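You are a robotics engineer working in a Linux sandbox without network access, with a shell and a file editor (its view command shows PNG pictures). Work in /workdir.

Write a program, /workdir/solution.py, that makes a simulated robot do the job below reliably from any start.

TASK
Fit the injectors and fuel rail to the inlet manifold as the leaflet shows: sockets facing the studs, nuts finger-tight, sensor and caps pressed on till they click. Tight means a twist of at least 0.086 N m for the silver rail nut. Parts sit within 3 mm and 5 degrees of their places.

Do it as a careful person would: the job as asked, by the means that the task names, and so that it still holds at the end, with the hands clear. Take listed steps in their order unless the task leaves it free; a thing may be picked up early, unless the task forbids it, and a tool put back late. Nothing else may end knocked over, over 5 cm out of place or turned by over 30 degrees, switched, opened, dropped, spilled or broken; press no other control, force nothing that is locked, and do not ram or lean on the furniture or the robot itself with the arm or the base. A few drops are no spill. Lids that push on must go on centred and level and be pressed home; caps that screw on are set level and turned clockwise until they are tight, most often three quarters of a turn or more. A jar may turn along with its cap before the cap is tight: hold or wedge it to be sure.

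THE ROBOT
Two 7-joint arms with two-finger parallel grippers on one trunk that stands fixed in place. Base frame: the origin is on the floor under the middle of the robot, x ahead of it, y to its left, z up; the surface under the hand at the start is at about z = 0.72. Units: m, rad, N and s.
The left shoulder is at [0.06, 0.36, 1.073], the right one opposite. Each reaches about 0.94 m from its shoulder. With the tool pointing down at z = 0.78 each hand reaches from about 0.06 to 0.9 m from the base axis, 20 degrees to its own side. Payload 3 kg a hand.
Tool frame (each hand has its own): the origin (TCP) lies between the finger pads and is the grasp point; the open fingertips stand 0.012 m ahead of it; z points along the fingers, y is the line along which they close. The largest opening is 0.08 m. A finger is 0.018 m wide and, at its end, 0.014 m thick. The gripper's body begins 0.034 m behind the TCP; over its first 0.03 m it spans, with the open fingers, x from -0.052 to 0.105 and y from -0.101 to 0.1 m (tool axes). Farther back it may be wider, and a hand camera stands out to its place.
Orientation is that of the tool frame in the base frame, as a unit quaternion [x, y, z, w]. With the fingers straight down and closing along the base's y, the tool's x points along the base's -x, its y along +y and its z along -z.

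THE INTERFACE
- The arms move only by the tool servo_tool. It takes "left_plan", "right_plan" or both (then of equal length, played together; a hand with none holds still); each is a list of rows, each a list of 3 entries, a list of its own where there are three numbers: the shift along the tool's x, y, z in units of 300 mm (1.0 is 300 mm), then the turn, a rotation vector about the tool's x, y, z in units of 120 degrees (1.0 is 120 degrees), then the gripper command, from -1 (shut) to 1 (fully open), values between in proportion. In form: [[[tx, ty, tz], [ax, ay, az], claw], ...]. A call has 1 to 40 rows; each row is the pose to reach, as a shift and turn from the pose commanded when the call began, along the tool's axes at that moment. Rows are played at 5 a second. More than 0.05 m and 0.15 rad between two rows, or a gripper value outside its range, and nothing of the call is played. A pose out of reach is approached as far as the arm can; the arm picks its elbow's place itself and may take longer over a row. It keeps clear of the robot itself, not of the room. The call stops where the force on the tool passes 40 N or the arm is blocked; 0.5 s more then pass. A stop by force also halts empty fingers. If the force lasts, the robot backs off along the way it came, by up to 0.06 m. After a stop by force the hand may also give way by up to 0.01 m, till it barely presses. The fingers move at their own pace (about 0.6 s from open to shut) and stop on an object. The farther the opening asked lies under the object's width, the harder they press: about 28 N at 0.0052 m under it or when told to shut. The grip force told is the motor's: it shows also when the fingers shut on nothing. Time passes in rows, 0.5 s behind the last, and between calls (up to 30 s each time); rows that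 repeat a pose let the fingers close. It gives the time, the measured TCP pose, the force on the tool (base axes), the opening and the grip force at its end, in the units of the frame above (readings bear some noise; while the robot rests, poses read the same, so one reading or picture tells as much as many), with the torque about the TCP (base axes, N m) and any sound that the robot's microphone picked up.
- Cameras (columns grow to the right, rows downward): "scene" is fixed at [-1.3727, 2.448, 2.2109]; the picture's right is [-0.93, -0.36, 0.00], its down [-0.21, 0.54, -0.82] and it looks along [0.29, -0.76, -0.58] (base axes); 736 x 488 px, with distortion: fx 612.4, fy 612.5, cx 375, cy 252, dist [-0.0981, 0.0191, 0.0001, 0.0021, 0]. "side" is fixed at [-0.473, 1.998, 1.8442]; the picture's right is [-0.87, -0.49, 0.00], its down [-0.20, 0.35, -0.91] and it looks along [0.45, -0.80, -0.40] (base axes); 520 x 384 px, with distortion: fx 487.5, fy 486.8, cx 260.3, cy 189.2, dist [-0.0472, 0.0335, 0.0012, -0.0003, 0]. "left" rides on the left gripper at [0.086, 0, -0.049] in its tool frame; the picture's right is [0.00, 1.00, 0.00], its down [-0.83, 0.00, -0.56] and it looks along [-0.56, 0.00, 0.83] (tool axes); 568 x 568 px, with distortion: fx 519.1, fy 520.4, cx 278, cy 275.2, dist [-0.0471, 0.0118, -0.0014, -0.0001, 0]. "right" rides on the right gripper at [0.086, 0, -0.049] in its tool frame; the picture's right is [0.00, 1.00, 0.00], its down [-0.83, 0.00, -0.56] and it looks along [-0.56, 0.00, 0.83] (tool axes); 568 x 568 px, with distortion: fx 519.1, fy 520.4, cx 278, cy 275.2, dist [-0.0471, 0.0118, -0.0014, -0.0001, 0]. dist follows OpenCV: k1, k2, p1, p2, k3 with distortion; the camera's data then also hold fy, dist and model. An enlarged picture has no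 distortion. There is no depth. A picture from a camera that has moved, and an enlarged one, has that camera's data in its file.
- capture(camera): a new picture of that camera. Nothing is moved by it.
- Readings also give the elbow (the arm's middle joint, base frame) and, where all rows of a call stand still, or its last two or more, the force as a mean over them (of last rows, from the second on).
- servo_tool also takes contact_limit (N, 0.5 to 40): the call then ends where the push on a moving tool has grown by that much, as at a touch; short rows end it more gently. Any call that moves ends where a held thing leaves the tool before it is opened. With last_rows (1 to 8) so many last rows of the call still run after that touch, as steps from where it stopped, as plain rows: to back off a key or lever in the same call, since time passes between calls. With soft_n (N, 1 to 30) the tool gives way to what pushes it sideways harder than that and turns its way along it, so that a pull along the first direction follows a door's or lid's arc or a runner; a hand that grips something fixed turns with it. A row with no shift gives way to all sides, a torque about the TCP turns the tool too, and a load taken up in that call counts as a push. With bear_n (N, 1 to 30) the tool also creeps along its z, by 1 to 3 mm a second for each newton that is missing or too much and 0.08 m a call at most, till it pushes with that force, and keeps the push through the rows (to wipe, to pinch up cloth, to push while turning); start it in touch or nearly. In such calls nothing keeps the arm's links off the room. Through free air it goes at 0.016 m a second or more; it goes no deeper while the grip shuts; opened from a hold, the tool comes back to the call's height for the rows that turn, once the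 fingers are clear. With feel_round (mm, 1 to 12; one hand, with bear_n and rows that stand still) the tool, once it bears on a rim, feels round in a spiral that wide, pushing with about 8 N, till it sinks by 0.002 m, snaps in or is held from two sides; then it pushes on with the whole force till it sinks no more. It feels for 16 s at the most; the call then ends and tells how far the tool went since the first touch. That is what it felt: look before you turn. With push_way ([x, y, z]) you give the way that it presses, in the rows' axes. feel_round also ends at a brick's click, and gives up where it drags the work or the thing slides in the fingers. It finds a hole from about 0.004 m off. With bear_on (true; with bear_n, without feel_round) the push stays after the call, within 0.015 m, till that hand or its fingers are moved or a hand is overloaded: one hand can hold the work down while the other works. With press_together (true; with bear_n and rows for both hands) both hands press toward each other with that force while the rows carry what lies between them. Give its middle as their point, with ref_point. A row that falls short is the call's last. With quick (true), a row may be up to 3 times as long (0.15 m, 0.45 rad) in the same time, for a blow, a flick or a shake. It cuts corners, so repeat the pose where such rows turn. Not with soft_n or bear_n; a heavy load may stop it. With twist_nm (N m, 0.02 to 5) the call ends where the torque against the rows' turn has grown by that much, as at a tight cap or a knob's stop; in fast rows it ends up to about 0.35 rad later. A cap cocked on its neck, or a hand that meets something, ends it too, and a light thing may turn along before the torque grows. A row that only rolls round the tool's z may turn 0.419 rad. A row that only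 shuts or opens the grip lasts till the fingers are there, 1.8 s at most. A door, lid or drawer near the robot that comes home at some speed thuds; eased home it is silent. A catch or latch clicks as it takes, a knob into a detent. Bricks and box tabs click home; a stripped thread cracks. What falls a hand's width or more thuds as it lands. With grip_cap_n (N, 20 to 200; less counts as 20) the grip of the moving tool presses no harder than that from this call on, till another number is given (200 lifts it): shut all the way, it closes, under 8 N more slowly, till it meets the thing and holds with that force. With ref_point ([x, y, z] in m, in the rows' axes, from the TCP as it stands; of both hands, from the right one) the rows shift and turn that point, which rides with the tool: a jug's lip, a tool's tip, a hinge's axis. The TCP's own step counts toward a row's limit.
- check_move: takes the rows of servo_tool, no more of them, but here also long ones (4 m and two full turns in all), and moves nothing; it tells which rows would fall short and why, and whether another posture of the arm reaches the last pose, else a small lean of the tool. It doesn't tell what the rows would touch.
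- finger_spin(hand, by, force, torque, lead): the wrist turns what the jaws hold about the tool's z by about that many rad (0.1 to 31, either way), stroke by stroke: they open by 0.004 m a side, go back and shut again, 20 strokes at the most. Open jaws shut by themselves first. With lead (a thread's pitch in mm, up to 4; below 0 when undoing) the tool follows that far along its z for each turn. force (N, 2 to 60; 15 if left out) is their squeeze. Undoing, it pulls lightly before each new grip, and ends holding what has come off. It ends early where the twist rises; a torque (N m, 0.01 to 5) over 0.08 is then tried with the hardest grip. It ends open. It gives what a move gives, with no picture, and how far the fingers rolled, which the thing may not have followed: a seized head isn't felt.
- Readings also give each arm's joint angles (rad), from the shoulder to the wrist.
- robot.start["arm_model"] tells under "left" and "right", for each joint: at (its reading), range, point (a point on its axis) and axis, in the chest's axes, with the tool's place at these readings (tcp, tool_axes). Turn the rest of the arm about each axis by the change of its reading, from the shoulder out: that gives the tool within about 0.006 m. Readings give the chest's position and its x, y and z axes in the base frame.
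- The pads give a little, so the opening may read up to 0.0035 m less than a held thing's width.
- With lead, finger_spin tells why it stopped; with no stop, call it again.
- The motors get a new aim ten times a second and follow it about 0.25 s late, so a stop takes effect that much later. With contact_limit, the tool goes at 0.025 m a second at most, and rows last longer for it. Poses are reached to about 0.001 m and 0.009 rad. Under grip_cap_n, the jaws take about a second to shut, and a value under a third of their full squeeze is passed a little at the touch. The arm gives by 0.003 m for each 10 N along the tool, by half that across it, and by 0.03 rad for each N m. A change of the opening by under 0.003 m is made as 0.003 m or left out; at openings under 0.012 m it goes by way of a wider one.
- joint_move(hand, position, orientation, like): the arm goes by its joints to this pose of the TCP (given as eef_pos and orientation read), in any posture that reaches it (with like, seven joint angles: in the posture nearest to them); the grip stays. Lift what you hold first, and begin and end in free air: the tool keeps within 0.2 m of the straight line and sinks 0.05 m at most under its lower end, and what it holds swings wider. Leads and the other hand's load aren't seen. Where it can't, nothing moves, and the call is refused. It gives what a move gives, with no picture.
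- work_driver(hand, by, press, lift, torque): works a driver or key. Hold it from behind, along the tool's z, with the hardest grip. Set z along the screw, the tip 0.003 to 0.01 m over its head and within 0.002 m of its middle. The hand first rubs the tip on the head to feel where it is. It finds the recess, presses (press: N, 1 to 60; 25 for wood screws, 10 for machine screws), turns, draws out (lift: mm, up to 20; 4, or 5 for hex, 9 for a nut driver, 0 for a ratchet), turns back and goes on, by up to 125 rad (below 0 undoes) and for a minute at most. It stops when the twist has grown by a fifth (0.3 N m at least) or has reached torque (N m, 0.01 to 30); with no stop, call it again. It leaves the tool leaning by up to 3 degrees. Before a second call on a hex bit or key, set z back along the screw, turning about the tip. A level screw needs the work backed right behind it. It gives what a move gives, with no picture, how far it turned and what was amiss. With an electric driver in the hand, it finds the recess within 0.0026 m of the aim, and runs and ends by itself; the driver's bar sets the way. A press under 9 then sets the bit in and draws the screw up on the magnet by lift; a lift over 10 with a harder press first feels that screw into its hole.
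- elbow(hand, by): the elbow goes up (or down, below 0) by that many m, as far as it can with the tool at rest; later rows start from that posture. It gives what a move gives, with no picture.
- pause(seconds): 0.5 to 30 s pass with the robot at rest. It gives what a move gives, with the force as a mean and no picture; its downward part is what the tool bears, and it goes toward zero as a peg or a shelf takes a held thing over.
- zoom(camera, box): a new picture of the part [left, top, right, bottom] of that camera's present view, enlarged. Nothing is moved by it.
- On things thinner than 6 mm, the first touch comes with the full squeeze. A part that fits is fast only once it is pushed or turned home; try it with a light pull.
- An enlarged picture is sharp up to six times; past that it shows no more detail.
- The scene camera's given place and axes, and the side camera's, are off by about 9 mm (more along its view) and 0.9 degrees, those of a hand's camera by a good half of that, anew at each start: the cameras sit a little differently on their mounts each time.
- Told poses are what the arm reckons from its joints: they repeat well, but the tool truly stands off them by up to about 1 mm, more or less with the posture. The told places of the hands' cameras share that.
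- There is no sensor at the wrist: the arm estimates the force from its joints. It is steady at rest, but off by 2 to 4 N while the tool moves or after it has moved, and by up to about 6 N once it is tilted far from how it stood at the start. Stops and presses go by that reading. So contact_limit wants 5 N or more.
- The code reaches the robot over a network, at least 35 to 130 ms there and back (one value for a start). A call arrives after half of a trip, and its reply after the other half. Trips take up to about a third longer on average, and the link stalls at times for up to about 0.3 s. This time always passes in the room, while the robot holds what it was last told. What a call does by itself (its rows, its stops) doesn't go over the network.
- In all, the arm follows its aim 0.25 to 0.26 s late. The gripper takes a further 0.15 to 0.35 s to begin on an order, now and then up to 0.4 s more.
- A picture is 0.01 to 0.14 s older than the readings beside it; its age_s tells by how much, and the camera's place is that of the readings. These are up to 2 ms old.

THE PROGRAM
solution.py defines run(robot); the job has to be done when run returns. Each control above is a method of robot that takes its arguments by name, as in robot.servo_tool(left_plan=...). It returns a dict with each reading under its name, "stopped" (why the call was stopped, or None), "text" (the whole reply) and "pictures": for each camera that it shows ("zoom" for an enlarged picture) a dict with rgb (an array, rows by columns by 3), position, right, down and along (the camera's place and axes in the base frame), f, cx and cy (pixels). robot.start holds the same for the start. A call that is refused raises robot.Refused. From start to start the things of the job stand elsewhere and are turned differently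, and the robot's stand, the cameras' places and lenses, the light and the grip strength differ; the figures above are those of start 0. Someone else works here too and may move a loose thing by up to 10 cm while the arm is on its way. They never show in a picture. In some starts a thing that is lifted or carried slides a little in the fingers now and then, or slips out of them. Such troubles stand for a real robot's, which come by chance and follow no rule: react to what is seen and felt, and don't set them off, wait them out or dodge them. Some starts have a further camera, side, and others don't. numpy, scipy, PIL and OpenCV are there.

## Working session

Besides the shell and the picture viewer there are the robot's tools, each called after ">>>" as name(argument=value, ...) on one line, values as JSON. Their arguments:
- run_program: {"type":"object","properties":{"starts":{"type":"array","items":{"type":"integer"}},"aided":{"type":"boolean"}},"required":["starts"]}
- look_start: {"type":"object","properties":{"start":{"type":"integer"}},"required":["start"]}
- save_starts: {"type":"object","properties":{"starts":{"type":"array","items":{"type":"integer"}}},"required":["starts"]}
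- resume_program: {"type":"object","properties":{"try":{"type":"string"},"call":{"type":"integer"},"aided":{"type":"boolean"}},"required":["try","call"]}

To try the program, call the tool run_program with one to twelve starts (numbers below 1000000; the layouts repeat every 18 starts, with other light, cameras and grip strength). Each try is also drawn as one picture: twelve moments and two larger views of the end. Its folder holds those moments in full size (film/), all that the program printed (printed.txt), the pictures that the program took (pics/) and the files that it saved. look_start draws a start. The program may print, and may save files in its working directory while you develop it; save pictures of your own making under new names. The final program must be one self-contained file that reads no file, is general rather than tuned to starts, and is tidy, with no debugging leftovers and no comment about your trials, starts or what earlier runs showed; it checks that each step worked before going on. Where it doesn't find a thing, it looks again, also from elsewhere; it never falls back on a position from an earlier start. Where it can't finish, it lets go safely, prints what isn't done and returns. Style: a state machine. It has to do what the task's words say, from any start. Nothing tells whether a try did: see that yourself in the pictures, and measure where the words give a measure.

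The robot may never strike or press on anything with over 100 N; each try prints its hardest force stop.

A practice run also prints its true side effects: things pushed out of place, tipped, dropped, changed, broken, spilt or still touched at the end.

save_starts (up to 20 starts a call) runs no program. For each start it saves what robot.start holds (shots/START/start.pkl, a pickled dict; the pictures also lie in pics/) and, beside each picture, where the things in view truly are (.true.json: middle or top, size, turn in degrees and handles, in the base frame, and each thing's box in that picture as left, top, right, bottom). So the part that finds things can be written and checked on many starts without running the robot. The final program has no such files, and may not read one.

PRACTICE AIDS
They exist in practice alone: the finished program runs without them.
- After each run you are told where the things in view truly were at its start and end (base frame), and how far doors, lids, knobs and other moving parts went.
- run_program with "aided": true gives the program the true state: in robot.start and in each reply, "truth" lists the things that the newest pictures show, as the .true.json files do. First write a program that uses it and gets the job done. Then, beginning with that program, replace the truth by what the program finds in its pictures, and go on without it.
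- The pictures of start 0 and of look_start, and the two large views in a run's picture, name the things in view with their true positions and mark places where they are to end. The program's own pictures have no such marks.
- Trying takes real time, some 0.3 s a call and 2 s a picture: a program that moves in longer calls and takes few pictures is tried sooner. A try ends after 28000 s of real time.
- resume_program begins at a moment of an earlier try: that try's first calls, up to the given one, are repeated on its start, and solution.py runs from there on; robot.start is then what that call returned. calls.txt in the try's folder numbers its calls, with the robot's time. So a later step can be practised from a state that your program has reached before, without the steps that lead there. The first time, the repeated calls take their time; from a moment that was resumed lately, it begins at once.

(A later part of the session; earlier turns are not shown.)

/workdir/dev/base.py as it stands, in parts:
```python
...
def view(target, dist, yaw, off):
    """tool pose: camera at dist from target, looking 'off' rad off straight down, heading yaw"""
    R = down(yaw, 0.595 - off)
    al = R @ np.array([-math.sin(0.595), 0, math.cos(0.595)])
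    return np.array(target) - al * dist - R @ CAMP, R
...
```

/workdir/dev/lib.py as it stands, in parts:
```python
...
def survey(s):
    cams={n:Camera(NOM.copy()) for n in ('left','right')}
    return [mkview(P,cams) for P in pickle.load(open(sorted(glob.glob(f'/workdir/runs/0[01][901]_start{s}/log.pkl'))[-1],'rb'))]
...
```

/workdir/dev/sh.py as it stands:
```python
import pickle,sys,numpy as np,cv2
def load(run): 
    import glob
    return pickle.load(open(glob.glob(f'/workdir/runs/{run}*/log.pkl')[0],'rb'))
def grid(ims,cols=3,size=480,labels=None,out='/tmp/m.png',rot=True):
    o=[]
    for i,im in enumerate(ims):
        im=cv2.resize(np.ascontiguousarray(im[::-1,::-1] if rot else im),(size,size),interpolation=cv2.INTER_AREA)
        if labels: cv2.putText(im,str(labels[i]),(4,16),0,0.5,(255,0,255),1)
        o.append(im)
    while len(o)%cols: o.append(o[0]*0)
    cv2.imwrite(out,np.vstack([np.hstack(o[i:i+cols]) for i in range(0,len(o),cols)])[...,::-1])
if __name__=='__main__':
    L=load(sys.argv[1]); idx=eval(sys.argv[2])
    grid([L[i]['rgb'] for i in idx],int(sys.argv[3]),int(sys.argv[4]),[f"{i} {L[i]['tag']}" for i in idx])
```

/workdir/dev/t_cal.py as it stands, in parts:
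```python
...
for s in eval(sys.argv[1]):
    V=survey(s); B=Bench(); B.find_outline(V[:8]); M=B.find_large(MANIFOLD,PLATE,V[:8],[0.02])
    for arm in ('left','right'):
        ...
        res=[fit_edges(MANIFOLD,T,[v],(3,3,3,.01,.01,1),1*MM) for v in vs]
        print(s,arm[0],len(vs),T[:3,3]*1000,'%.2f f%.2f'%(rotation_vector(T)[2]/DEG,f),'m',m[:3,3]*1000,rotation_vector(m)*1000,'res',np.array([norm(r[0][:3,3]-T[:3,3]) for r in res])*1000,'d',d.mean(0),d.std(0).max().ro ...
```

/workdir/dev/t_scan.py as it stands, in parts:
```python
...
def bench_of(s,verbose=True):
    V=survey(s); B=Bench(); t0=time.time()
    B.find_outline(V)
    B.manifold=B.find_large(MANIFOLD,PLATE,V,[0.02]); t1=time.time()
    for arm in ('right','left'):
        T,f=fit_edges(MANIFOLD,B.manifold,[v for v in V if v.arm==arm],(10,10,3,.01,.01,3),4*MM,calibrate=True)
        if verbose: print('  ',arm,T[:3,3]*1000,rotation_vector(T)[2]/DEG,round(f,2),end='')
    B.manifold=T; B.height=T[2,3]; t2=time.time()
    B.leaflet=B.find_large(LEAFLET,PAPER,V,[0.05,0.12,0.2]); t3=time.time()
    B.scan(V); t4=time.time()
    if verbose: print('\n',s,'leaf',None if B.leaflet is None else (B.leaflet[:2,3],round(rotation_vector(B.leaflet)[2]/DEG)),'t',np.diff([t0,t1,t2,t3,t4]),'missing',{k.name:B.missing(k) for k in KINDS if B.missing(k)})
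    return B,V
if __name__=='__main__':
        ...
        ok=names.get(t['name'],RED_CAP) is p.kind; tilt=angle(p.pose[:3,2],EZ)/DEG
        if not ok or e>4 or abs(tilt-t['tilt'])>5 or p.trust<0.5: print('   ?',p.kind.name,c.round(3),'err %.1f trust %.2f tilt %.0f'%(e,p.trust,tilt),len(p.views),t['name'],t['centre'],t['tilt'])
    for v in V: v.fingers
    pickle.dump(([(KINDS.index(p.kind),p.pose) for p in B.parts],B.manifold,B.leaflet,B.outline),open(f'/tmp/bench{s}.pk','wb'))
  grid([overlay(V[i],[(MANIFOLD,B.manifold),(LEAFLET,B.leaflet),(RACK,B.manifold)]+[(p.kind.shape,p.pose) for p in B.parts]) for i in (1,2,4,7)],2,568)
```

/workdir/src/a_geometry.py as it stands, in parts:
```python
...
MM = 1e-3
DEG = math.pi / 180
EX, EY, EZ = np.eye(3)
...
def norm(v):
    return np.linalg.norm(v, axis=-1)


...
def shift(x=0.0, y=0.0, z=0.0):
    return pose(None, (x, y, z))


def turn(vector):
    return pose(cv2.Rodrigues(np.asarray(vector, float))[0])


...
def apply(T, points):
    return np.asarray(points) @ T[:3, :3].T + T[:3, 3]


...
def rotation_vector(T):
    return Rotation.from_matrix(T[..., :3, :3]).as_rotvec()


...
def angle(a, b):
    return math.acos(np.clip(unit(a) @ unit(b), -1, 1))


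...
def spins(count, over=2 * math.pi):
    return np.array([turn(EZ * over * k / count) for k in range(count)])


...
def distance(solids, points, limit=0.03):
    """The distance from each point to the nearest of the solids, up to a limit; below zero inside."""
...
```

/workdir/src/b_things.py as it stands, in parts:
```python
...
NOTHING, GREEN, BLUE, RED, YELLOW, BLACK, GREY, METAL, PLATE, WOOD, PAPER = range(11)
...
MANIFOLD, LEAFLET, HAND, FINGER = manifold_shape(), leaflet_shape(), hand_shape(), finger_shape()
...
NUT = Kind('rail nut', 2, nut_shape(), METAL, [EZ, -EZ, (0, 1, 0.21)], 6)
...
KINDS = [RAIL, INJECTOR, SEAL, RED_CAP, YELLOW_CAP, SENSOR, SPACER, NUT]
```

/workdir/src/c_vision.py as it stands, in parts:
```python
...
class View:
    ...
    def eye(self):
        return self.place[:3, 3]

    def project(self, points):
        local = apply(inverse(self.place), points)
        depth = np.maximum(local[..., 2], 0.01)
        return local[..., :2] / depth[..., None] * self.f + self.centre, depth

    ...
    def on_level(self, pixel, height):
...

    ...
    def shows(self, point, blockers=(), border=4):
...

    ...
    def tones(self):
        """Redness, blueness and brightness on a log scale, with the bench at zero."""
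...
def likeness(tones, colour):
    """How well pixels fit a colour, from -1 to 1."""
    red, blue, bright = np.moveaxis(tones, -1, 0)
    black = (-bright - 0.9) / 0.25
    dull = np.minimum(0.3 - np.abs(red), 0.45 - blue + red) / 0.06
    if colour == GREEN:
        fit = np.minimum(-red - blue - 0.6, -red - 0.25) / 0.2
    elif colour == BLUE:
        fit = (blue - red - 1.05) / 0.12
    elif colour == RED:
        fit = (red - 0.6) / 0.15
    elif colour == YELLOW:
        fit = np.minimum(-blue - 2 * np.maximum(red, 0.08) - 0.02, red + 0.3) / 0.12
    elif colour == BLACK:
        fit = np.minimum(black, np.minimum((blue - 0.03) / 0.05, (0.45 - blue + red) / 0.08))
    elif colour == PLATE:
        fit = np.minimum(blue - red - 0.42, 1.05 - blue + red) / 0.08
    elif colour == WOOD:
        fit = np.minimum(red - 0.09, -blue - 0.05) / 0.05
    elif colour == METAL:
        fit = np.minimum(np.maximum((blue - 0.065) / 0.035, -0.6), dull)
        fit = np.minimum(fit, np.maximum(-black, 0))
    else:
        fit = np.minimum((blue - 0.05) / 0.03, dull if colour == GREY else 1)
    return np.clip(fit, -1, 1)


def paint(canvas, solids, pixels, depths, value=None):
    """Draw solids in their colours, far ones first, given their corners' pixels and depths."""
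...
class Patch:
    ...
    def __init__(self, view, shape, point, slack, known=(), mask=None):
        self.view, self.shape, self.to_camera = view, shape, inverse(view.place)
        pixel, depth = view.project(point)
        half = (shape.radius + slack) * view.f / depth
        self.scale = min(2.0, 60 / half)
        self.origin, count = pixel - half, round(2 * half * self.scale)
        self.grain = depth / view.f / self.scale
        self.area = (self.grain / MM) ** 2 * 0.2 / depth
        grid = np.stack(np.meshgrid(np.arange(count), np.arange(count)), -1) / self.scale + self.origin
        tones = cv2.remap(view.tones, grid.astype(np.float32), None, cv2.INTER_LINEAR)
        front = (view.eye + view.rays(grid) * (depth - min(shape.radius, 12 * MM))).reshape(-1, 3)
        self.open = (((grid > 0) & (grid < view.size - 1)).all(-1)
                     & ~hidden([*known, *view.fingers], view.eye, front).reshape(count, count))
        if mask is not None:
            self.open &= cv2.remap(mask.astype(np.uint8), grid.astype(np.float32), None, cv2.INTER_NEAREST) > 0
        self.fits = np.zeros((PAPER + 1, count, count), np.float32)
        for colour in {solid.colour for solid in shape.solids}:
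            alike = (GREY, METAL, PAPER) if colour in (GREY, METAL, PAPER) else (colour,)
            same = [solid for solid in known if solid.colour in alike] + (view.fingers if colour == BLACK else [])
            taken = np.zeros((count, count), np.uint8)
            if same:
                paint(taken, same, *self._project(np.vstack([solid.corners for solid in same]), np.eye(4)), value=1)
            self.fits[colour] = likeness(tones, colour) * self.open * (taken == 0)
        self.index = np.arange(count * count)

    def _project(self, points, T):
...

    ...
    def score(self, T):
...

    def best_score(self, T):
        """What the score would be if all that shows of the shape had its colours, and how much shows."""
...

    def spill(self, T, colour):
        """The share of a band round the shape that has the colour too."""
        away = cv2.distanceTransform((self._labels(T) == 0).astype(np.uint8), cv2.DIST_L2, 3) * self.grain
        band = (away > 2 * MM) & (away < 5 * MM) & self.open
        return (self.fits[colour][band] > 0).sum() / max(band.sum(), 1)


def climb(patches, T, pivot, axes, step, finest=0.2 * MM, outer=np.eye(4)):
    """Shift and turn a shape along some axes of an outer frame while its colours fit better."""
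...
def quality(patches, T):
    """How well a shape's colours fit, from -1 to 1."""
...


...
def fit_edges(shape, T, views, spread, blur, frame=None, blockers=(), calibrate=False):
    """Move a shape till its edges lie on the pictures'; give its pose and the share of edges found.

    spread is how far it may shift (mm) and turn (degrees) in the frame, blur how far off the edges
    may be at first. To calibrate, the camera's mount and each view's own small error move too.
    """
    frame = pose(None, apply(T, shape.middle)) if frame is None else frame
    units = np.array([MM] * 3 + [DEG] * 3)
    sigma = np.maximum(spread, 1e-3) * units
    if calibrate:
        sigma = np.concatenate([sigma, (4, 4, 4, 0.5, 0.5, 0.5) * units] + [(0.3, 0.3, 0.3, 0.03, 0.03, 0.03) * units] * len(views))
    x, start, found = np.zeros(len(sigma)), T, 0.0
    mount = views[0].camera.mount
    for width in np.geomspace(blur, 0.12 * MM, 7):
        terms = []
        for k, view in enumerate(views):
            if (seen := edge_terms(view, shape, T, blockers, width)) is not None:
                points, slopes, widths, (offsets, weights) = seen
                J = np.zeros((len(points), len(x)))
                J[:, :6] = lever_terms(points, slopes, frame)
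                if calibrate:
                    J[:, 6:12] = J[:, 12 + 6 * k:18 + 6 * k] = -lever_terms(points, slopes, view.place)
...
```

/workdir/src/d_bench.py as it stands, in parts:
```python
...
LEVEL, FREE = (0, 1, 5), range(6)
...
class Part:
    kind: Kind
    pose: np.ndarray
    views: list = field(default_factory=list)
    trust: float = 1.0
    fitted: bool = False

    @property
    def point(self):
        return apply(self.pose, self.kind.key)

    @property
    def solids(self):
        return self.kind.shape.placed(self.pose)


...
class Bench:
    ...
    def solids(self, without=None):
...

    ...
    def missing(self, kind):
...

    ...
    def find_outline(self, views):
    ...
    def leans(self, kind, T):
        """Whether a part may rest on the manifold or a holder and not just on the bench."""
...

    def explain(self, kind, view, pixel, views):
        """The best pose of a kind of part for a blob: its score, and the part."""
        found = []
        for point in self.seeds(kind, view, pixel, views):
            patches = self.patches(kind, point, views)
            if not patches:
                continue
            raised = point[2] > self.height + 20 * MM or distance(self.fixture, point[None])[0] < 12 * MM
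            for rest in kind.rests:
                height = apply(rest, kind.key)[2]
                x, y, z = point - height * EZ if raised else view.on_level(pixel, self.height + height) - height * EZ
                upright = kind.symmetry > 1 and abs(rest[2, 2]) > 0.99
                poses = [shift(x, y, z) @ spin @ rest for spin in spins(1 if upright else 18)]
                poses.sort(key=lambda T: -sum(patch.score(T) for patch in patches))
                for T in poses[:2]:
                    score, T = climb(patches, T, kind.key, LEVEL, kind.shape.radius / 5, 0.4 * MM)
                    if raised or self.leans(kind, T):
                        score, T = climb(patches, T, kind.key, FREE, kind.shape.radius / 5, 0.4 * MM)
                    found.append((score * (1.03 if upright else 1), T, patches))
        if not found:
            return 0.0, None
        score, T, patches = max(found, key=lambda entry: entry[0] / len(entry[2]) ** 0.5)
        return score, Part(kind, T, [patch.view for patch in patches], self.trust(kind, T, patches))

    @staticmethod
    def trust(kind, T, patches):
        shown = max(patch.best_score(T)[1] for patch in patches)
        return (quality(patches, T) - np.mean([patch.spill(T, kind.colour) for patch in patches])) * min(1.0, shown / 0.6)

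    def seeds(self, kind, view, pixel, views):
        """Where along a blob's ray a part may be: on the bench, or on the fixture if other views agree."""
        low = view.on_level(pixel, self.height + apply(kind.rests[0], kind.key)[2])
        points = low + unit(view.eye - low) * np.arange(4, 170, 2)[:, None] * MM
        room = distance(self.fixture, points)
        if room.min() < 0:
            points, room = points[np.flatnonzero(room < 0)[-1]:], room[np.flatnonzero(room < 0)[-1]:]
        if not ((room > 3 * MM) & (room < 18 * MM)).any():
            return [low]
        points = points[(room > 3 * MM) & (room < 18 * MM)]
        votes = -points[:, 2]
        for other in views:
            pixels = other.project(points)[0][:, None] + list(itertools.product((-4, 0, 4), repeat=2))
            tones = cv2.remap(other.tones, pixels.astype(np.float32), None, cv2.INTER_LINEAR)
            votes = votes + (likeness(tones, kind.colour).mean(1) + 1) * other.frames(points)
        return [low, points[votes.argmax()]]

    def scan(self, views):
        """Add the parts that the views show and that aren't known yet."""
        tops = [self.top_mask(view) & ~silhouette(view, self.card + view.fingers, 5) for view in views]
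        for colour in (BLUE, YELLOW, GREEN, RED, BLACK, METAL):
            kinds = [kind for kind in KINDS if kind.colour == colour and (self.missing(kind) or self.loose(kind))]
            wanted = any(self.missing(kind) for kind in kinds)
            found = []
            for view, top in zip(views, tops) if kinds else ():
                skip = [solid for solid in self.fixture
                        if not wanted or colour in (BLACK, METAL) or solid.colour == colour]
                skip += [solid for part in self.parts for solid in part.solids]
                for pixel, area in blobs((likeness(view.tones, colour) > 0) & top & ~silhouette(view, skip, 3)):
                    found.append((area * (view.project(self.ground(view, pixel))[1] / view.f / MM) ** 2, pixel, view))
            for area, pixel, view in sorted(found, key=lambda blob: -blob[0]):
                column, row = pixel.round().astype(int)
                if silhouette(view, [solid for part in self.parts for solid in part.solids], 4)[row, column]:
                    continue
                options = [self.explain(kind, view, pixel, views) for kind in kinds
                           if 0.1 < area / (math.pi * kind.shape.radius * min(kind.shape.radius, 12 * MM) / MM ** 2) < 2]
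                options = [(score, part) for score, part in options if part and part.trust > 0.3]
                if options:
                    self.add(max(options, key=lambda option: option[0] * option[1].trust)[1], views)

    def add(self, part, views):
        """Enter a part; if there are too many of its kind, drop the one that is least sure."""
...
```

```bash
cd /workdir; python3 - <<'EOF'
s=open('/workdir/src/c_vision.py').read()
s=s.replace("(4, 4, 4, 0.5, 0.5, 0.5) * units","(4, 4, 10, 0.6, 0.6, 0.6) * units")
s=s.replace("for width in np.geomspace(blur, 0.12 * MM, 7):","for width in np.geomspace(blur, 0.12 * MM, round(2 * math.log(blur / MM) + 6)):")
open('/workdir/src/c_vision.py','w').write(s)
s=open('/workdir/dev/t_scan.py').read()
s=s.replace("B.find_outline(V)","B.find_outline(V[:8])").replace("PLATE,V,","PLATE,V[:8],").replace("PAPER,V,","PAPER,V[:8],")
s=s.replace("""        T,f=fit_edges(MANIFOLD,B.manifold,[v for v in V if v.arm==arm],(10,10,3,.01,.01,3),4*MM,calibrate=True)
        if verbose: print('  ',arm,T[:3,3]*1000,rotation_vector(T)[2]/DEG,round(f,2),end='')
    B.manifold=T; B.height=T[2,3]""","""        T,f=fit_edges(MANIFOLD,B.manifold,[v for v in V if v.arm==arm and v.tag=='cal'],(10,10,3,.01,.01,3),8*MM,calibrate=True)
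        if f<0.58: print('  CAL',arm,T[:3,3]*1000,rotation_vector(T)[2]/DEG,round(f,2))
    B.manifold=T; B.height=T[2,3]+0.5*MM""")
s=s.replace("print('\\n',s,","print(s,").replace("c.round(3)","(c*1000).round()")
s=s.replace("for i in (1,2,4,7)]","for i in (1,5,9,13)]")
open('/workdir/dev/t_scan.py','w').write(s)
EOF
cd dev; export OMP_NUM_THREADS=1 OPENBLAS_NUM_THREADS=1; (python3 t_scan.py "range(0,9)" > /tmp/a.txt 2>&1 &  python3 t_scan.py "range(9,18)" > /tmp/b.txt 2>&1; wait); cat /tmp/a.txt /tmp/b.txt
```

```text
0 leaf (array([0.84, 0.24]), 4) t [ 0.68  3.84  0.23 10.89] missing {'injector': 1, 'spacer': 1}
   ? air sensor [767. 496. 729.] err 2.1 trust 0.50 tilt 90 3 air sensor [0.768, 0.495, 0.731] 90
   ? spacer [ 523. -167.  734.] err 1.4 trust 0.34 tilt 0 2 rail spacer [0.522, -0.167, 0.735] 0
   ? rail nut [463. 228. 729.] err 11.6 trust 0.69 tilt 78 3 fuel injector [0.474, 0.226, 0.728] 90
1 leaf (array([0.81, 0.04]), 2) t [0.69 3.8  0.24 8.46] missing {'injector': 1, 'air sensor': 1}
   ? injector [733. 145. 727.] err 2.4 trust 0.33 tilt 90 3 fuel injector [0.732, 0.143, 0.728] 90
   ? injector [413.  96. 727.] err 11.7 trust 0.32 tilt 90 2 fuel injector [0.409, 0.107, 0.728] 90
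   ? spacer [ 447. -628.  728.] err 232.6 trust 0.51 tilt 90 1 rail spacer [0.54, -0.415, 0.735] 0
   ? spacer [491.  58. 732.] err 3.2 trust 0.32 tilt 171 3 rail spacer [0.49, 0.057, 0.735] 0
2 leaf (array([0.93, 0.03]), 5) t [0.59 3.8  0.27 4.05] missing {}
   ? injector [544. 172. 728.] err 2.2 trust 0.47 tilt 90 3 fuel injector [0.545, 0.17, 0.728] 90
   ? injector [552. 277. 728.] err 2.8 trust 0.38 tilt 90 3 fuel injector [0.553, 0.274, 0.728] 90
   ? injector [779. 467. 728.] err 0.8 trust 0.42 tilt 90 3 fuel injector [0.78, 0.467, 0.728] 90
   ? air sensor [613. 427. 730.] err 1.4 trust 0.31 tilt 90 3 air sensor [0.614, 0.426, 0.731] 90
   ? rail nut [ 750. -434.  725.] err 1.3 trust 0.76 tilt 180 2 silver rail nut [0.751, -0.434, 0.725] 0
3 leaf (array([ 0.8, -0. ]), 0) t [0.61 3.36 0.21 8.42] missing {'air sensor': 1}
   ? injector [731. 322. 728.] err 1.8 trust 0.35 tilt 90 3 fuel injector [0.732, 0.321, 0.728] 90
   ? injector [449. 309. 728.] err 2.4 trust 0.38 tilt 90 3 fuel injector [0.451, 0.308, 0.728] 90
   ? injector [463. 202. 728.] err 4.8 trust 0.48 tilt 90 3 fuel injector [0.465, 0.197, 0.728] 90
   ? spacer [ 576. -161.  735.] err 0.5 trust 0.41 tilt 0 3 rail spacer [0.576, -0.161, 0.735] 0
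   ? spacer [724. 169. 735.] err 1.0 trust 0.36 tilt 0 3 rail spacer [0.724, 0.168, 0.735] 0
   ? rail nut [544. 268. 729.] err 9.8 trust 0.64 tilt 78 3 air sensor [0.543, 0.278, 0.731] 90
   ? rail nut [ 664. -194.  725.] err 2.4 trust 0.63 tilt 180 3 silver rail nut [0.666, -0.195, 0.725] 0
4 leaf (array([0.79, 0.17]), 12) t [0.66 3.73 0.23 7.24] missing {'air sensor': 1}
   ? injector [587. 331. 722.] err 6.8 trust 0.56 tilt 90 3 fuel injector [0.588, 0.335, 0.728] 90
   ? injector [435. 200. 728.] err 1.3 trust 0.43 tilt 90 3 fuel injector [0.435, 0.199, 0.728] 90
   ? spacer [473.  -2. 734.] err 0.9 trust 0.39 tilt 0 3 rail spacer [0.473, -0.002, 0.735] 0
   ? rail nut [ 506. -165.  725.] err 1.9 trust 0.77 tilt 180 1 silver rail nut [0.508, -0.166, 0.725] 0
5 leaf (array([0.87, 0.01]), 1) t [0.66 3.96 0.26 3.7 ] missing {}
   ? injector [512. 405. 728.] err 2.8 trust 0.48 tilt 90 2 fuel injector [0.513, 0.403, 0.728] 90
   ? injector [897. 330. 728.] err 1.5 trust 0.38 tilt 90 3 fuel injector [0.898, 0.329, 0.728] 90
   ? air sensor [626. 351. 730.] err 1.7 trust 0.37 tilt 90 3 air sensor [0.627, 0.35, 0.731] 90
   ? rail nut [342. 398. 726.] err 171.5 trust 0.60 tilt 180 2 fuel injector [0.513, 0.403, 0.728] 90
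6 leaf (array([0.81, 0.22]), -14) t [0.64 3.74 0.23 5.4 ] missing {'air sensor': 1}
   ? injector [603. 595. 728.] err 12.2 trust 0.42 tilt 90 2 fuel injector [0.601, 0.607, 0.728] 90
   ? injector [672. 473. 747.] err 1.4 trust 0.48 tilt 89 3 fuel injector [0.673, 0.473, 0.748] 90
   ? injector [404. 456. 728.] err 2.0 trust 0.36 tilt 90 1 fuel injector [0.406, 0.455, 0.728] 90
   ? spacer [444.  72. 735.] err 0.7 trust 0.30 tilt 0 2 rail spacer [0.444, 0.072, 0.735] 0
   ? spacer [ 615. -530.  728.] err 225.9 trust 0.37 tilt 90 2 silver rail nut [0.562, -0.31, 0.725] 0
7 leaf (array([ 0.82, -0.04]), 3) t [ 0.63  3.72  0.26 15.  ] missing {'injector': 1, 'spacer': 1}
   ? injector [658. 186. 722.] err 7.7 trust 0.66 tilt 90 3 fuel injector [0.658, 0.191, 0.728] 90
   ? injector [608. -92. 733.] err 0.9 trust 0.42 tilt 95 3 fuel injector [0.608, -0.092, 0.734] 90
   ? spacer [444.  54. 735.] err 1.7 trust 0.33 tilt 0 3 rail spacer [0.446, 0.054, 0.735] 0
   ? rail nut [ 757. -219.  725.] err 2.4 trust 0.57 tilt 180 3 silver rail nut [0.758, -0.221, 0.725] 0
  CAL right [578.43  80.49 718.83] 0.004511173471613752 0.57
8 leaf (array([0.78, 0.02]), 2) t [0.65 3.53 0.25 5.14] missing {'air sensor': 1}
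   ? injector [405.  75. 728.] err 0.5 trust 0.44 tilt 90 2 fuel injector [0.405, 0.075, 0.728] 90
   ? injector [797. 380. 728.] err 1.6 trust 0.45 tilt 90 3 fuel injector [0.798, 0.381, 0.728] 90
   ? injector [747. 491. 728.] err 0.2 trust 0.42 tilt 90 3 fuel injector [0.747, 0.491, 0.728] 90
   ? spacer [ 728. -196.  735.] err 1.3 trust 0.39 tilt 0 3 rail spacer [0.727, -0.196, 0.735] 0
   ? spacer [ 393. -167.  735.] err 1.2 trust 0.49 tilt 0 1 rail spacer [0.393, -0.166, 0.735] 0
   ? rail nut [348. -93. 725.] err 1.0 trust 0.80 tilt 180 2 silver rail nut [0.348, -0.094, 0.725] 0
9 leaf (array([ 0.86, -0.14]), -8) t [0.67 3.93 0.25 5.23] missing {}
   ? injector [660. 105. 727.] err 1.8 trust 0.40 tilt 90 3 fuel injector [0.66, 0.103, 0.728] 90
   ? injector [515. 170. 727.] err 0.9 trust 0.43 tilt 90 3 fuel injector [0.515, 0.169, 0.728] 90
   ? injector [753. 319. 727.] err 0.8 trust 0.35 tilt 90 3 fuel injector [0.753, 0.318, 0.728] 90
   ? air sensor [794. 148. 730.] err 3.2 trust 0.48 tilt 90 3 air sensor [0.792, 0.146, 0.731] 90
   ? rail nut [ 394. -305.  725.] err 1.4 trust 0.68 tilt 180 2 silver rail nut [0.395, -0.306, 0.725] 0
10 leaf (array([0.8 , 0.14]), 9) t [ 0.69  3.69  0.23 10.2 ] missing {'air sensor': 1}
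   ? injector [609. 180. 722.] err 6.7 trust 0.56 tilt 90 3 fuel injector [0.609, 0.183, 0.728] 90
   ? injector [558. 264. 727.] err 2.4 trust 0.34 tilt 90 3 fuel injector [0.559, 0.266, 0.728] 90
   ? spacer [ 646. -586.  728.] err 339.1 trust 0.47 tilt 90 2 fuel rail [0.608, -0.249, 0.74] 0
   ? rail nut [423. 109. 729.] err 13.3 trust 0.54 tilt 78 3 air sensor [0.435, 0.115, 0.731] 90
11 leaf (array([0.78, 0.13]), 6) t [ 0.64  3.8   0.25 12.14] missing {'injector': 1, 'air sensor': 1}
   ? injector [615. 196. 763.] err 26.4 trust 0.35 tilt 114 3 fuel injector [0.607, 0.172, 0.756] 53
   ? injector [709. 437. 728.] err 1.3 trust 0.45 tilt 90 3 fuel injector [0.71, 0.437, 0.728] 90
   ? spacer [ 639. -201.  735.] err 0.9 trust 0.35 tilt 0 3 rail spacer [0.638, -0.201, 0.735] 0
   ? rail nut [802. 343. 725.] err 115.8 trust 0.48 tilt 180 2 red valve cap [0.694, 0.302, 0.728] 0
12 leaf (array([0.81, 0.03]), 5) t [ 0.62  3.49  0.24 12.13] missing {}
   ? injector [676. 290. 730.] err 8.8 trust 0.50 tilt 103 3 fuel injector [0.668, 0.288, 0.729] 81
   ? injector [499. 203. 729.] err 1.3 trust 0.44 tilt 90 3 fuel injector [0.5, 0.202, 0.728] 90
   ? injector [808. 550. 729.] err 1.8 trust 0.48 tilt 90 2 fuel injector [0.806, 0.55, 0.728] 90
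   ? seal [752. 186. 730.] err 4.5 trust 0.57 tilt 90 2 injector seal [0.751, 0.186, 0.726] 0
   ? spacer [458.  93. 736.] err 1.4 trust 0.49 tilt 0 3 rail spacer [0.459, 0.094, 0.735] 0
   ? spacer [ 501. -232.  736.] err 1.7 trust 0.39 tilt 0 2 rail spacer [0.501, -0.231, 0.735] 0
   ? air sensor [570. 331. 739.] err 10.6 trust 0.34 tilt 90 3 air sensor [0.564, 0.333, 0.731] 90
   ? rail nut [722. 732. 730.] err 200.5 trust 0.59 tilt 78 1 fuel injector [0.806, 0.55, 0.728] 90
13 leaf (array([0.75, 0.25]), -3) t [0.64 3.75 0.23 9.16] missing {'air sensor': 1}
   ? injector [688. 601. 728.] err 1.1 trust 0.45 tilt 90 3 fuel injector [0.688, 0.6, 0.728] 90
   ? injector [479. 598. 728.] err 1.5 trust 0.45 tilt 90 1 fuel injector [0.48, 0.597, 0.728] 90
   ? yellow cap [ 501. -154.  728.] err 0.7 trust 0.88 tilt 90 1 yellow vacuum cap [0.5, -0.154, 0.728] 0
   ? seal [658. 353. 726.] err 1.0 trust 0.82 tilt 108 3 injector seal [0.658, 0.354, 0.726] 0
   ? spacer [526. 129. 731.] err 61.9 trust 0.81 tilt 102 3 fuel injector [0.465, 0.137, 0.728] 90
14 leaf (array([0.82, 0.17]), -2) t [0.63 3.75 0.23 7.45] missing {}
   ? injector [667. 280. 722.] err 7.6 trust 0.56 tilt 91 3 fuel injector [0.667, 0.285, 0.728] 90
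   ? injector [486.  95. 728.] err 0.9 trust 0.39 tilt 90 3 fuel injector [0.487, 0.095, 0.728] 90
   ? injector [492. 262. 728.] err 1.3 trust 0.30 tilt 90 3 fuel injector [0.493, 0.261, 0.728] 90
   ? spacer [634. -91. 734.] err 0.7 trust 0.37 tilt 0 3 rail spacer [0.634, -0.091, 0.735] 0
15 leaf (array([ 0.87, -0.16]), 0) t [0.67 3.77 0.25 4.89] missing {}
   ? injector [550. 328. 728.] err 1.6 trust 0.31 tilt 90 3 fuel injector [0.551, 0.327, 0.728] 90
   ? injector [818. 281. 728.] err 0.6 trust 0.40 tilt 90 3 fuel injector [0.818, 0.282, 0.728] 90
   ? air sensor [756. 166. 730.] err 1.8 trust 0.44 tilt 90 3 air sensor [0.755, 0.165, 0.731] 90
   ? spacer [ 495. -416.  735.] err 2.7 trust 0.39 tilt 0 3 rail spacer [0.497, -0.414, 0.735] 0
   ? rail nut [613. 440. 726.] err 128.4 trust 0.56 tilt 0 2 fuel injector [0.551, 0.327, 0.728] 90
   ? rail nut [ 558. -252.  732.] err 45.1 trust 0.57 tilt 78 3 rail spacer [0.516, -0.235, 0.735] 0
16 leaf (array([0.79, 0.17]), 2) t [0.63 3.61 0.24 3.9 ] missing {'spacer': 1}
   ? injector [552. 413. 728.] err 1.2 trust 0.50 tilt 90 3 fuel injector [0.553, 0.412, 0.728] 90
   ? injector [681. 604. 728.] err 0.4 trust 0.49 tilt 90 2 fuel injector [0.681, 0.604, 0.728] 90
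   ? air sensor [753. 490. 730.] err 1.7 trust 0.45 tilt 90 3 air sensor [0.754, 0.489, 0.731] 90
   ? spacer [ 670. -359.  735.] err 0.5 trust 0.48 tilt 0 3 rail spacer [0.67, -0.359, 0.735] 0
17 leaf (array([ 0.82, -0.09]), 0) t [ 0.59  3.65  0.24 14.35] missing {'air sensor': 1, 'spacer': 1}
   ? injector [575.  10. 730.] err 4.1 trust 0.43 tilt 88 3 fuel injector [0.574, 0.012, 0.734] 90
   ? injector [746. 411. 728.] err 0.3 trust 0.34 tilt 90 3 fuel injector [0.746, 0.411, 0.728] 90
   ? injector [700. 119. 728.] err 1.3 trust 0.36 tilt 90 3 fuel injector [0.7, 0.118, 0.728] 90
   ? spacer [724. -62. 735.] err 1.8 trust 0.37 tilt 0 3 rail spacer [0.726, -0.062, 0.735] 0
   ? rail nut [441. -80. 726.] err 1.0 trust 0.64 tilt 180 3 silver rail nut [0.441, -0.079, 0.725] 0
```

```bash
cd /workdir; cat > dev/t_crop.py <<'EOF'
from lib import *
ims=[]
for s,name in [(0,'fuel injector'),(0,'rail spacer'),(1,'air sensor'),(3,'air sensor'),(7,'fuel injector'),(10,'air sensor'),(16,'rail spacer'),(11,'fuel injector'),(4,'silver rail nut'),(14,'fuel injector')]:
    V=survey(s)
    for v in V: v.tones
    t=[t for v in V for t in v.truth if t['name']==name][0]; c=np.array(t['centre'])
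    vs=sorted([v for v in V if v.shows(c,border=30)],key=lambda v:norm(v.eye-c))
    for v in (vs[0],vs[-1]):
        uv,d=v.project(c); h=int((0.05 if 'inj' in name else 0.03)*v.f/d); g=(np.stack(np.meshgrid(np.linspace(-h,h,160),np.linspace(-h,h,160)),-1)+uv).astype(np.float32)
        ims.append(cv2.remap(v.rgb,g,None,1).astype(np.uint8)); tones=cv2.remap(v.tones,g,None,1)
        ims.append((np.dstack([likeness(tones,BLACK),likeness(tones,METAL),likeness(tones,BLUE)])*127+127).astype(np.uint8))
        ims.append(np.clip(np.dstack([tones[...,1]]*3)*400+128,0,255).astype(np.uint8))
grid(ims,12,160)
EOF
cd dev; python3 t_crop.py
```

```text
(no output)
```

View /tmp/m.png

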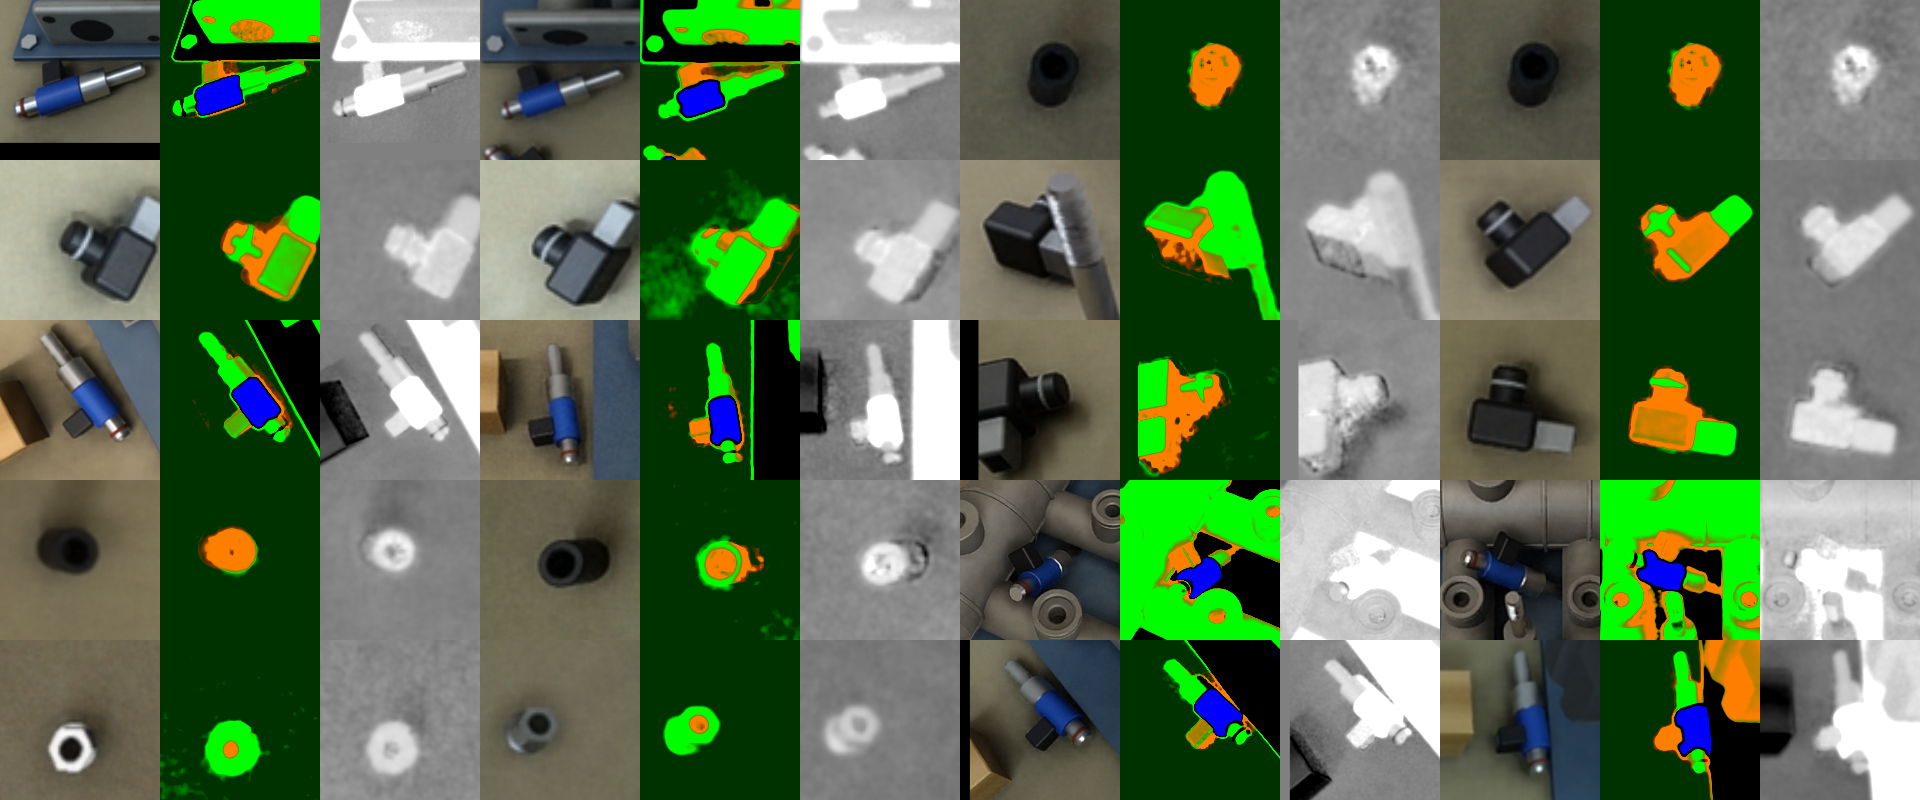

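```bash
cd /workdir; python3 - <<'EOF'
s=open('/workdir/src/c_vision.py').read()
a=s.index("    black = (-bright - 0.9) / 0.25\n"); s=s.replace("    black = (-bright - 0.9) / 0.25\n","")
s=s.replace("fit = np.minimum(black, np.minimum((blue - 0.03) / 0.05, (0.45 - blue + red) / 0.08))",
 "fit = np.minimum.reduce([(-bright - 0.4) / 0.15, (blue - 0.18 * bright - 0.22) / 0.05, (0.45 - blue + red) / 0.08])")
s=s.replace("fit = np.minimum(fit, np.maximum(-black, 0))","fit = np.minimum(fit, np.maximum((bright + 1.0) / 0.25, 0))")
s=s.replace("fit = (blue - red - 1.05) / 0.12","fit = (blue - red - 1.0) / 0.1")
s=s.replace("""        self.fits = np.zeros((PAPER + 1, count, count), np.float32)
        for colour in {solid.colour for solid in shape.solids}:
            alike = (GREY, METAL, PAPER) if colour in (GREY, METAL, PAPER) else (colour,)
            same = [solid for solid in known if solid.colour in alike] + (view.fingers if colour == BLACK else [])
            taken = np.zeros((count, count), np.uint8)
            if same:
                paint(taken, same, *self._project(np.vstack([solid.corners for solid in same]), np.eye(4)), value=1)
            self.fits[colour] = likeness(tones, colour) * self.open * (taken == 0)
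""","""        self.behind = np.zeros((count, count), np.uint8)
        for low in (True, False):
            if solids := [solid for solid in known if (solid.colour == PLATE) == low]:
                paint(self.behind, solids, *self._project(np.vstack([solid.corners for solid in solids]), np.eye(4)))
        self.fits = np.zeros((PAPER + 1, count, count), np.float32)
        for colour in {solid.colour for solid in shape.solids}:
            taken = np.isin(self.behind, (GREY, METAL, PAPER) if colour in (GREY, METAL, PAPER) else colour)
            self.fits[colour] = likeness(tones, colour) * self.open * ~taken
        self.bare = np.abs(tones[..., 1]) < 0.09
""")
s=s.replace("""        \"\"\"The share of a band round the shape that has the colour too.\"\"\"""","""        \"\"\"The share of a band round the shape that has its colour too, or is neither bench nor a known thing.\"\"\"""")
s=s.replace("return (self.fits[colour][band] > 0).sum() / max(band.sum(), 1)","return ((self.fits[colour] > 0) | (~self.bare & (self.behind == 0)))[band].sum() / max(band.sum(), 1)")
open('/workdir/src/c_vision.py','w').write(s)
s=open('/workdir/src/d_bench.py').read()
a=s.index("    def explain("); b=s.index("    def seeds(")
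s=s[:a]+'''    def explain(self, kind, view, pixel, views):
        """The part of a kind that best explains a blob."""
        options = []
        for point in self.seeds(kind, view, pixel, views):
            patches = self.patches(kind, point, views)
            raised = point[2] > self.height + 20 * MM or distance(self.fixture, point[None])[0] < 12 * MM
            found = []
            for rest in kind.rests if patches else ():
                height = apply(rest, kind.key)[2]
                x, y, z = (point if raised else view.on_level(pixel, self.height + height)) - height * EZ
                upright = kind.symmetry > 1 and abs(rest[2, 2]) > 0.99
                poses = [shift(x, y, z) @ spin @ rest for spin in spins(1 if upright else 18)]
                if raised and not upright:
                    poses += [T @ shift(*kind.key) @ turn(tip * np.cross(rest[2, :3], EZ)) @ shift(*-kind.key)
                              for T in poses for tip in (-0.6, 0.6)]
                poses.sort(key=lambda T: -sum(patch.score(T) for patch in patches))
                found += [climb(patches, T, kind.key, FREE if raised else LEVEL, kind.shape.radius / 5, 0.4 * MM)
                          for T in poses[:2]]
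            found.sort(key=lambda entry: -entry[0])
            options += [self.judge(kind, T, patches, raised) for score, T in found[:4] if score > max(0.8 * found[0][0], 0)]
        return max(options, key=lambda part: part.merit, default=None)

    def judge(self, kind, T, patches, raised, part=None):
        """Fit a part's edges, and weigh how well it then explains the pictures."""
        views, blockers = [patch.view for patch in patches], self.solids(part)
        free = raised or self.leans(kind, T)
        spread = (2, 2, 3, 6, 6, 6) if free else (2, 2, 0.3, 0, 0, 6)
        if not free and kind is NUT:
            spread = (2, 2, 0.3, 0, 0, 30)
        T, found = fit_edges(kind.shape, T, views, spread, 1.5 * MM, blockers=blockers)
        shown = max(patch.best_score(T)[1] for patch in patches)
        spill = np.mean([patch.spill(T, kind.colour) for patch in patches])
        trust = (quality(patches, T) - spill) * min(1.0, shown / 0.6) * min(1.0, found / 0.5) ** 2
        area = sum(patch.score(T) for patch in patches) / sum(patch.weight * patch.best_score(T)[1] + 1e-6 for patch in patches)
        usual = angle(T[2, :3], kind.ups[0]) < 10 * DEG or kind.symmetry == 1
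        merit = max(area, 0) * (found + 0.3) * (1 - spill) * (1.12 if usual else 1) * (0.95 if raised else 1)
        return Part(kind, T, views, trust, merit)

'''+s[b:]
s=s.replace("    trust: float = 1.0\n","    trust: float = 1.0      # how well it fits its pictures\n    merit: float = 0.0      # how much of them it explains\n")
s=s.replace("""                options = [(score, part) for score, part in options if part and part.trust > 0.3]
                if options:
                    self.add(max(options, key=lambda option: option[0] * option[1].trust)[1], views)""","""                if options := [part for part in options if part and part.trust > 0.2]:
                    self.add(max(options, key=lambda part: part.merit), views)""")
open('/workdir/src/d_bench.py','w').write(s)
s=open('/workdir/src/c_vision.py').read()
s=s.replace("self.area = (self.grain / MM) ** 2 * 0.2 / depth","self.weight = 0.2 / depth\n        self.area = (self.grain / MM) ** 2 * self.weight")
open('/workdir/src/c_vision.py','w').write(s)
s=open('/workdir/dev/t_scan.py').read()
s=s.replace("""    B.find_outline(V[:8])
""","""    import os
    if os.path.exists(f'/tmp/cal{s}.pk'):
        B.outline,B.manifold,B.leaflet,B.height,m=pickle.load(open(f'/tmp/cal{s}.pk','rb'))
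        for v in V: v.camera.mount=m[v.arm]; v.tones
        B.scan(V); print(s,'t %.1f'%(time.time()-t0),'missing',{k.name:B.missing(k) for k in KINDS if B.missing(k)},'min trust %.2f'%min(p.trust for p in B.parts)); return B,V
    B.find_outline(V[:8])
""").replace("    B.scan(V); t4","    pickle.dump((B.outline,B.manifold,B.leaflet,B.height,{v.arm:v.camera.mount for v in V}),open(f'/tmp/cal{s}.pk','wb'))\n    B.scan(V); t4").replace("p.trust<0.5","p.trust<0.35").replace("e>4","e>2.5")
open('/workdir/dev/t_scan.py','w').write(s)
EOF
cat > dev/scan_all.sh <<'EOF'
cd /workdir/dev; export OMP_NUM_THREADS=1 OPENBLAS_NUM_THREADS=1; (python3 t_scan.py "range(0,9)" > /tmp/a.txt 2>&1 &  python3 t_scan.py "range(9,18)" > /tmp/b.txt 2>&1; wait); cat /tmp/a.txt /tmp/b.txt
EOF
sh dev/scan_all.sh
```

```text
0 leaf (array([0.84, 0.24]), 4) t [ 0.67  3.88  0.23 18.46] missing {}
1 leaf (array([0.81, 0.04]), 2) t [ 0.69  3.83  0.22 15.11] missing {}
2 leaf (array([0.93, 0.03]), 5) t [0.6  3.78 0.23 7.15] missing {}
   ? injector [545. 171. 728.] err 0.9 trust 0.33 tilt 90 3 fuel injector [0.545, 0.17, 0.728] 90
3 leaf (array([ 0.8, -0. ]), 0) t [0.62 3.73 0.22 9.84] missing {}
4 leaf (array([0.79, 0.17]), 12) t [ 0.68  4.01  0.24 11.24] missing {}
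   ? seal [503. 549. 725.] err 2.5 trust 0.64 tilt 0 2 injector seal [0.504, 0.547, 0.726] 0
5 leaf (array([0.87, 0.01]), 1) t [0.67 3.93 0.25 7.37] missing {}
   ? injector [897. 330. 727.] err 1.5 trust 0.30 tilt 90 3 fuel injector [0.898, 0.329, 0.728] 90
6 leaf (array([0.81, 0.22]), -14) t [ 0.64  3.72  0.23 12.62] missing {}
   ? injector [675. 474. 735.] err 13.6 trust 0.67 tilt 89 1 fuel injector [0.673, 0.473, 0.748] 90
   ? injector [405. 456. 728.] err 1.2 trust 0.28 tilt 90 1 fuel injector [0.406, 0.455, 0.728] 90
7 leaf (array([ 0.82, -0.04]), 3) t [ 0.64  3.74  0.24 19.72] missing {}
  CAL right [578.43  80.49 718.83] 0.004511173471613752 0.57
8 leaf (array([0.78, 0.02]), 2) t [ 0.63  3.49  0.23 11.9 ] missing {}
9 leaf (array([ 0.86, -0.14]), -8) t [ 0.82  3.81  0.24 10.39] missing {}
10 leaf (array([0.8 , 0.14]), 9) t [ 0.7   3.87  0.23 11.54] missing {}
11 leaf (array([0.78, 0.13]), 6) t [ 0.63  3.73  0.24 14.9 ] missing {'injector': 1}
   ? injector [609. 174. 753.] err 4.3 trust 0.26 tilt 53 3 fuel injector [0.607, 0.172, 0.756] 53
12 leaf (array([0.81, 0.03]), 5) t [ 0.64  3.73  0.24 13.14] missing {}
13 leaf (array([0.75, 0.25]), -3) t [ 0.61  3.83  0.23 11.29] missing {}
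14 leaf (array([0.82, 0.17]), -2) t [ 0.63  3.69  0.22 10.23] missing {}
   ? injector [493. 262. 727.] err 1.1 trust 0.28 tilt 90 3 fuel injector [0.493, 0.261, 0.728] 90
15 leaf (array([ 0.87, -0.16]), 0) t [0.64 3.63 0.25 9.92] missing {}
   ? rail nut [ 582. -370.  726.] err 3.0 trust 0.23 tilt 0 3 silver rail nut [0.583, -0.373, 0.725] 0
16 leaf (array([0.79, 0.17]), 2) t [0.65 3.87 0.25 8.69] missing {}
17 leaf (array([ 0.82, -0.09]), 0) t [ 0.61  3.68  0.23 26.07] missing {}
   ? injector [574.  11. 733.] err 1.1 trust 0.31 tilt 91 3 fuel injector [0.574, 0.012, 0.734] 90
   ? injector [699. 117. 728.] err 1.1 trust 0.35 tilt 90 3 fuel injector [0.7, 0.118, 0.728] 90
   ? air sensor [ 236. -341.  730.] err 277.2 trust 0.23 tilt 90 1 yellow vacuum cap [0.492, -0.234, 0.728] 0
   ? rail nut [ 759. -114.  726.] err 2.6 trust 0.46 tilt 0 3 silver rail nut [0.756, -0.113, 0.725] 0
```

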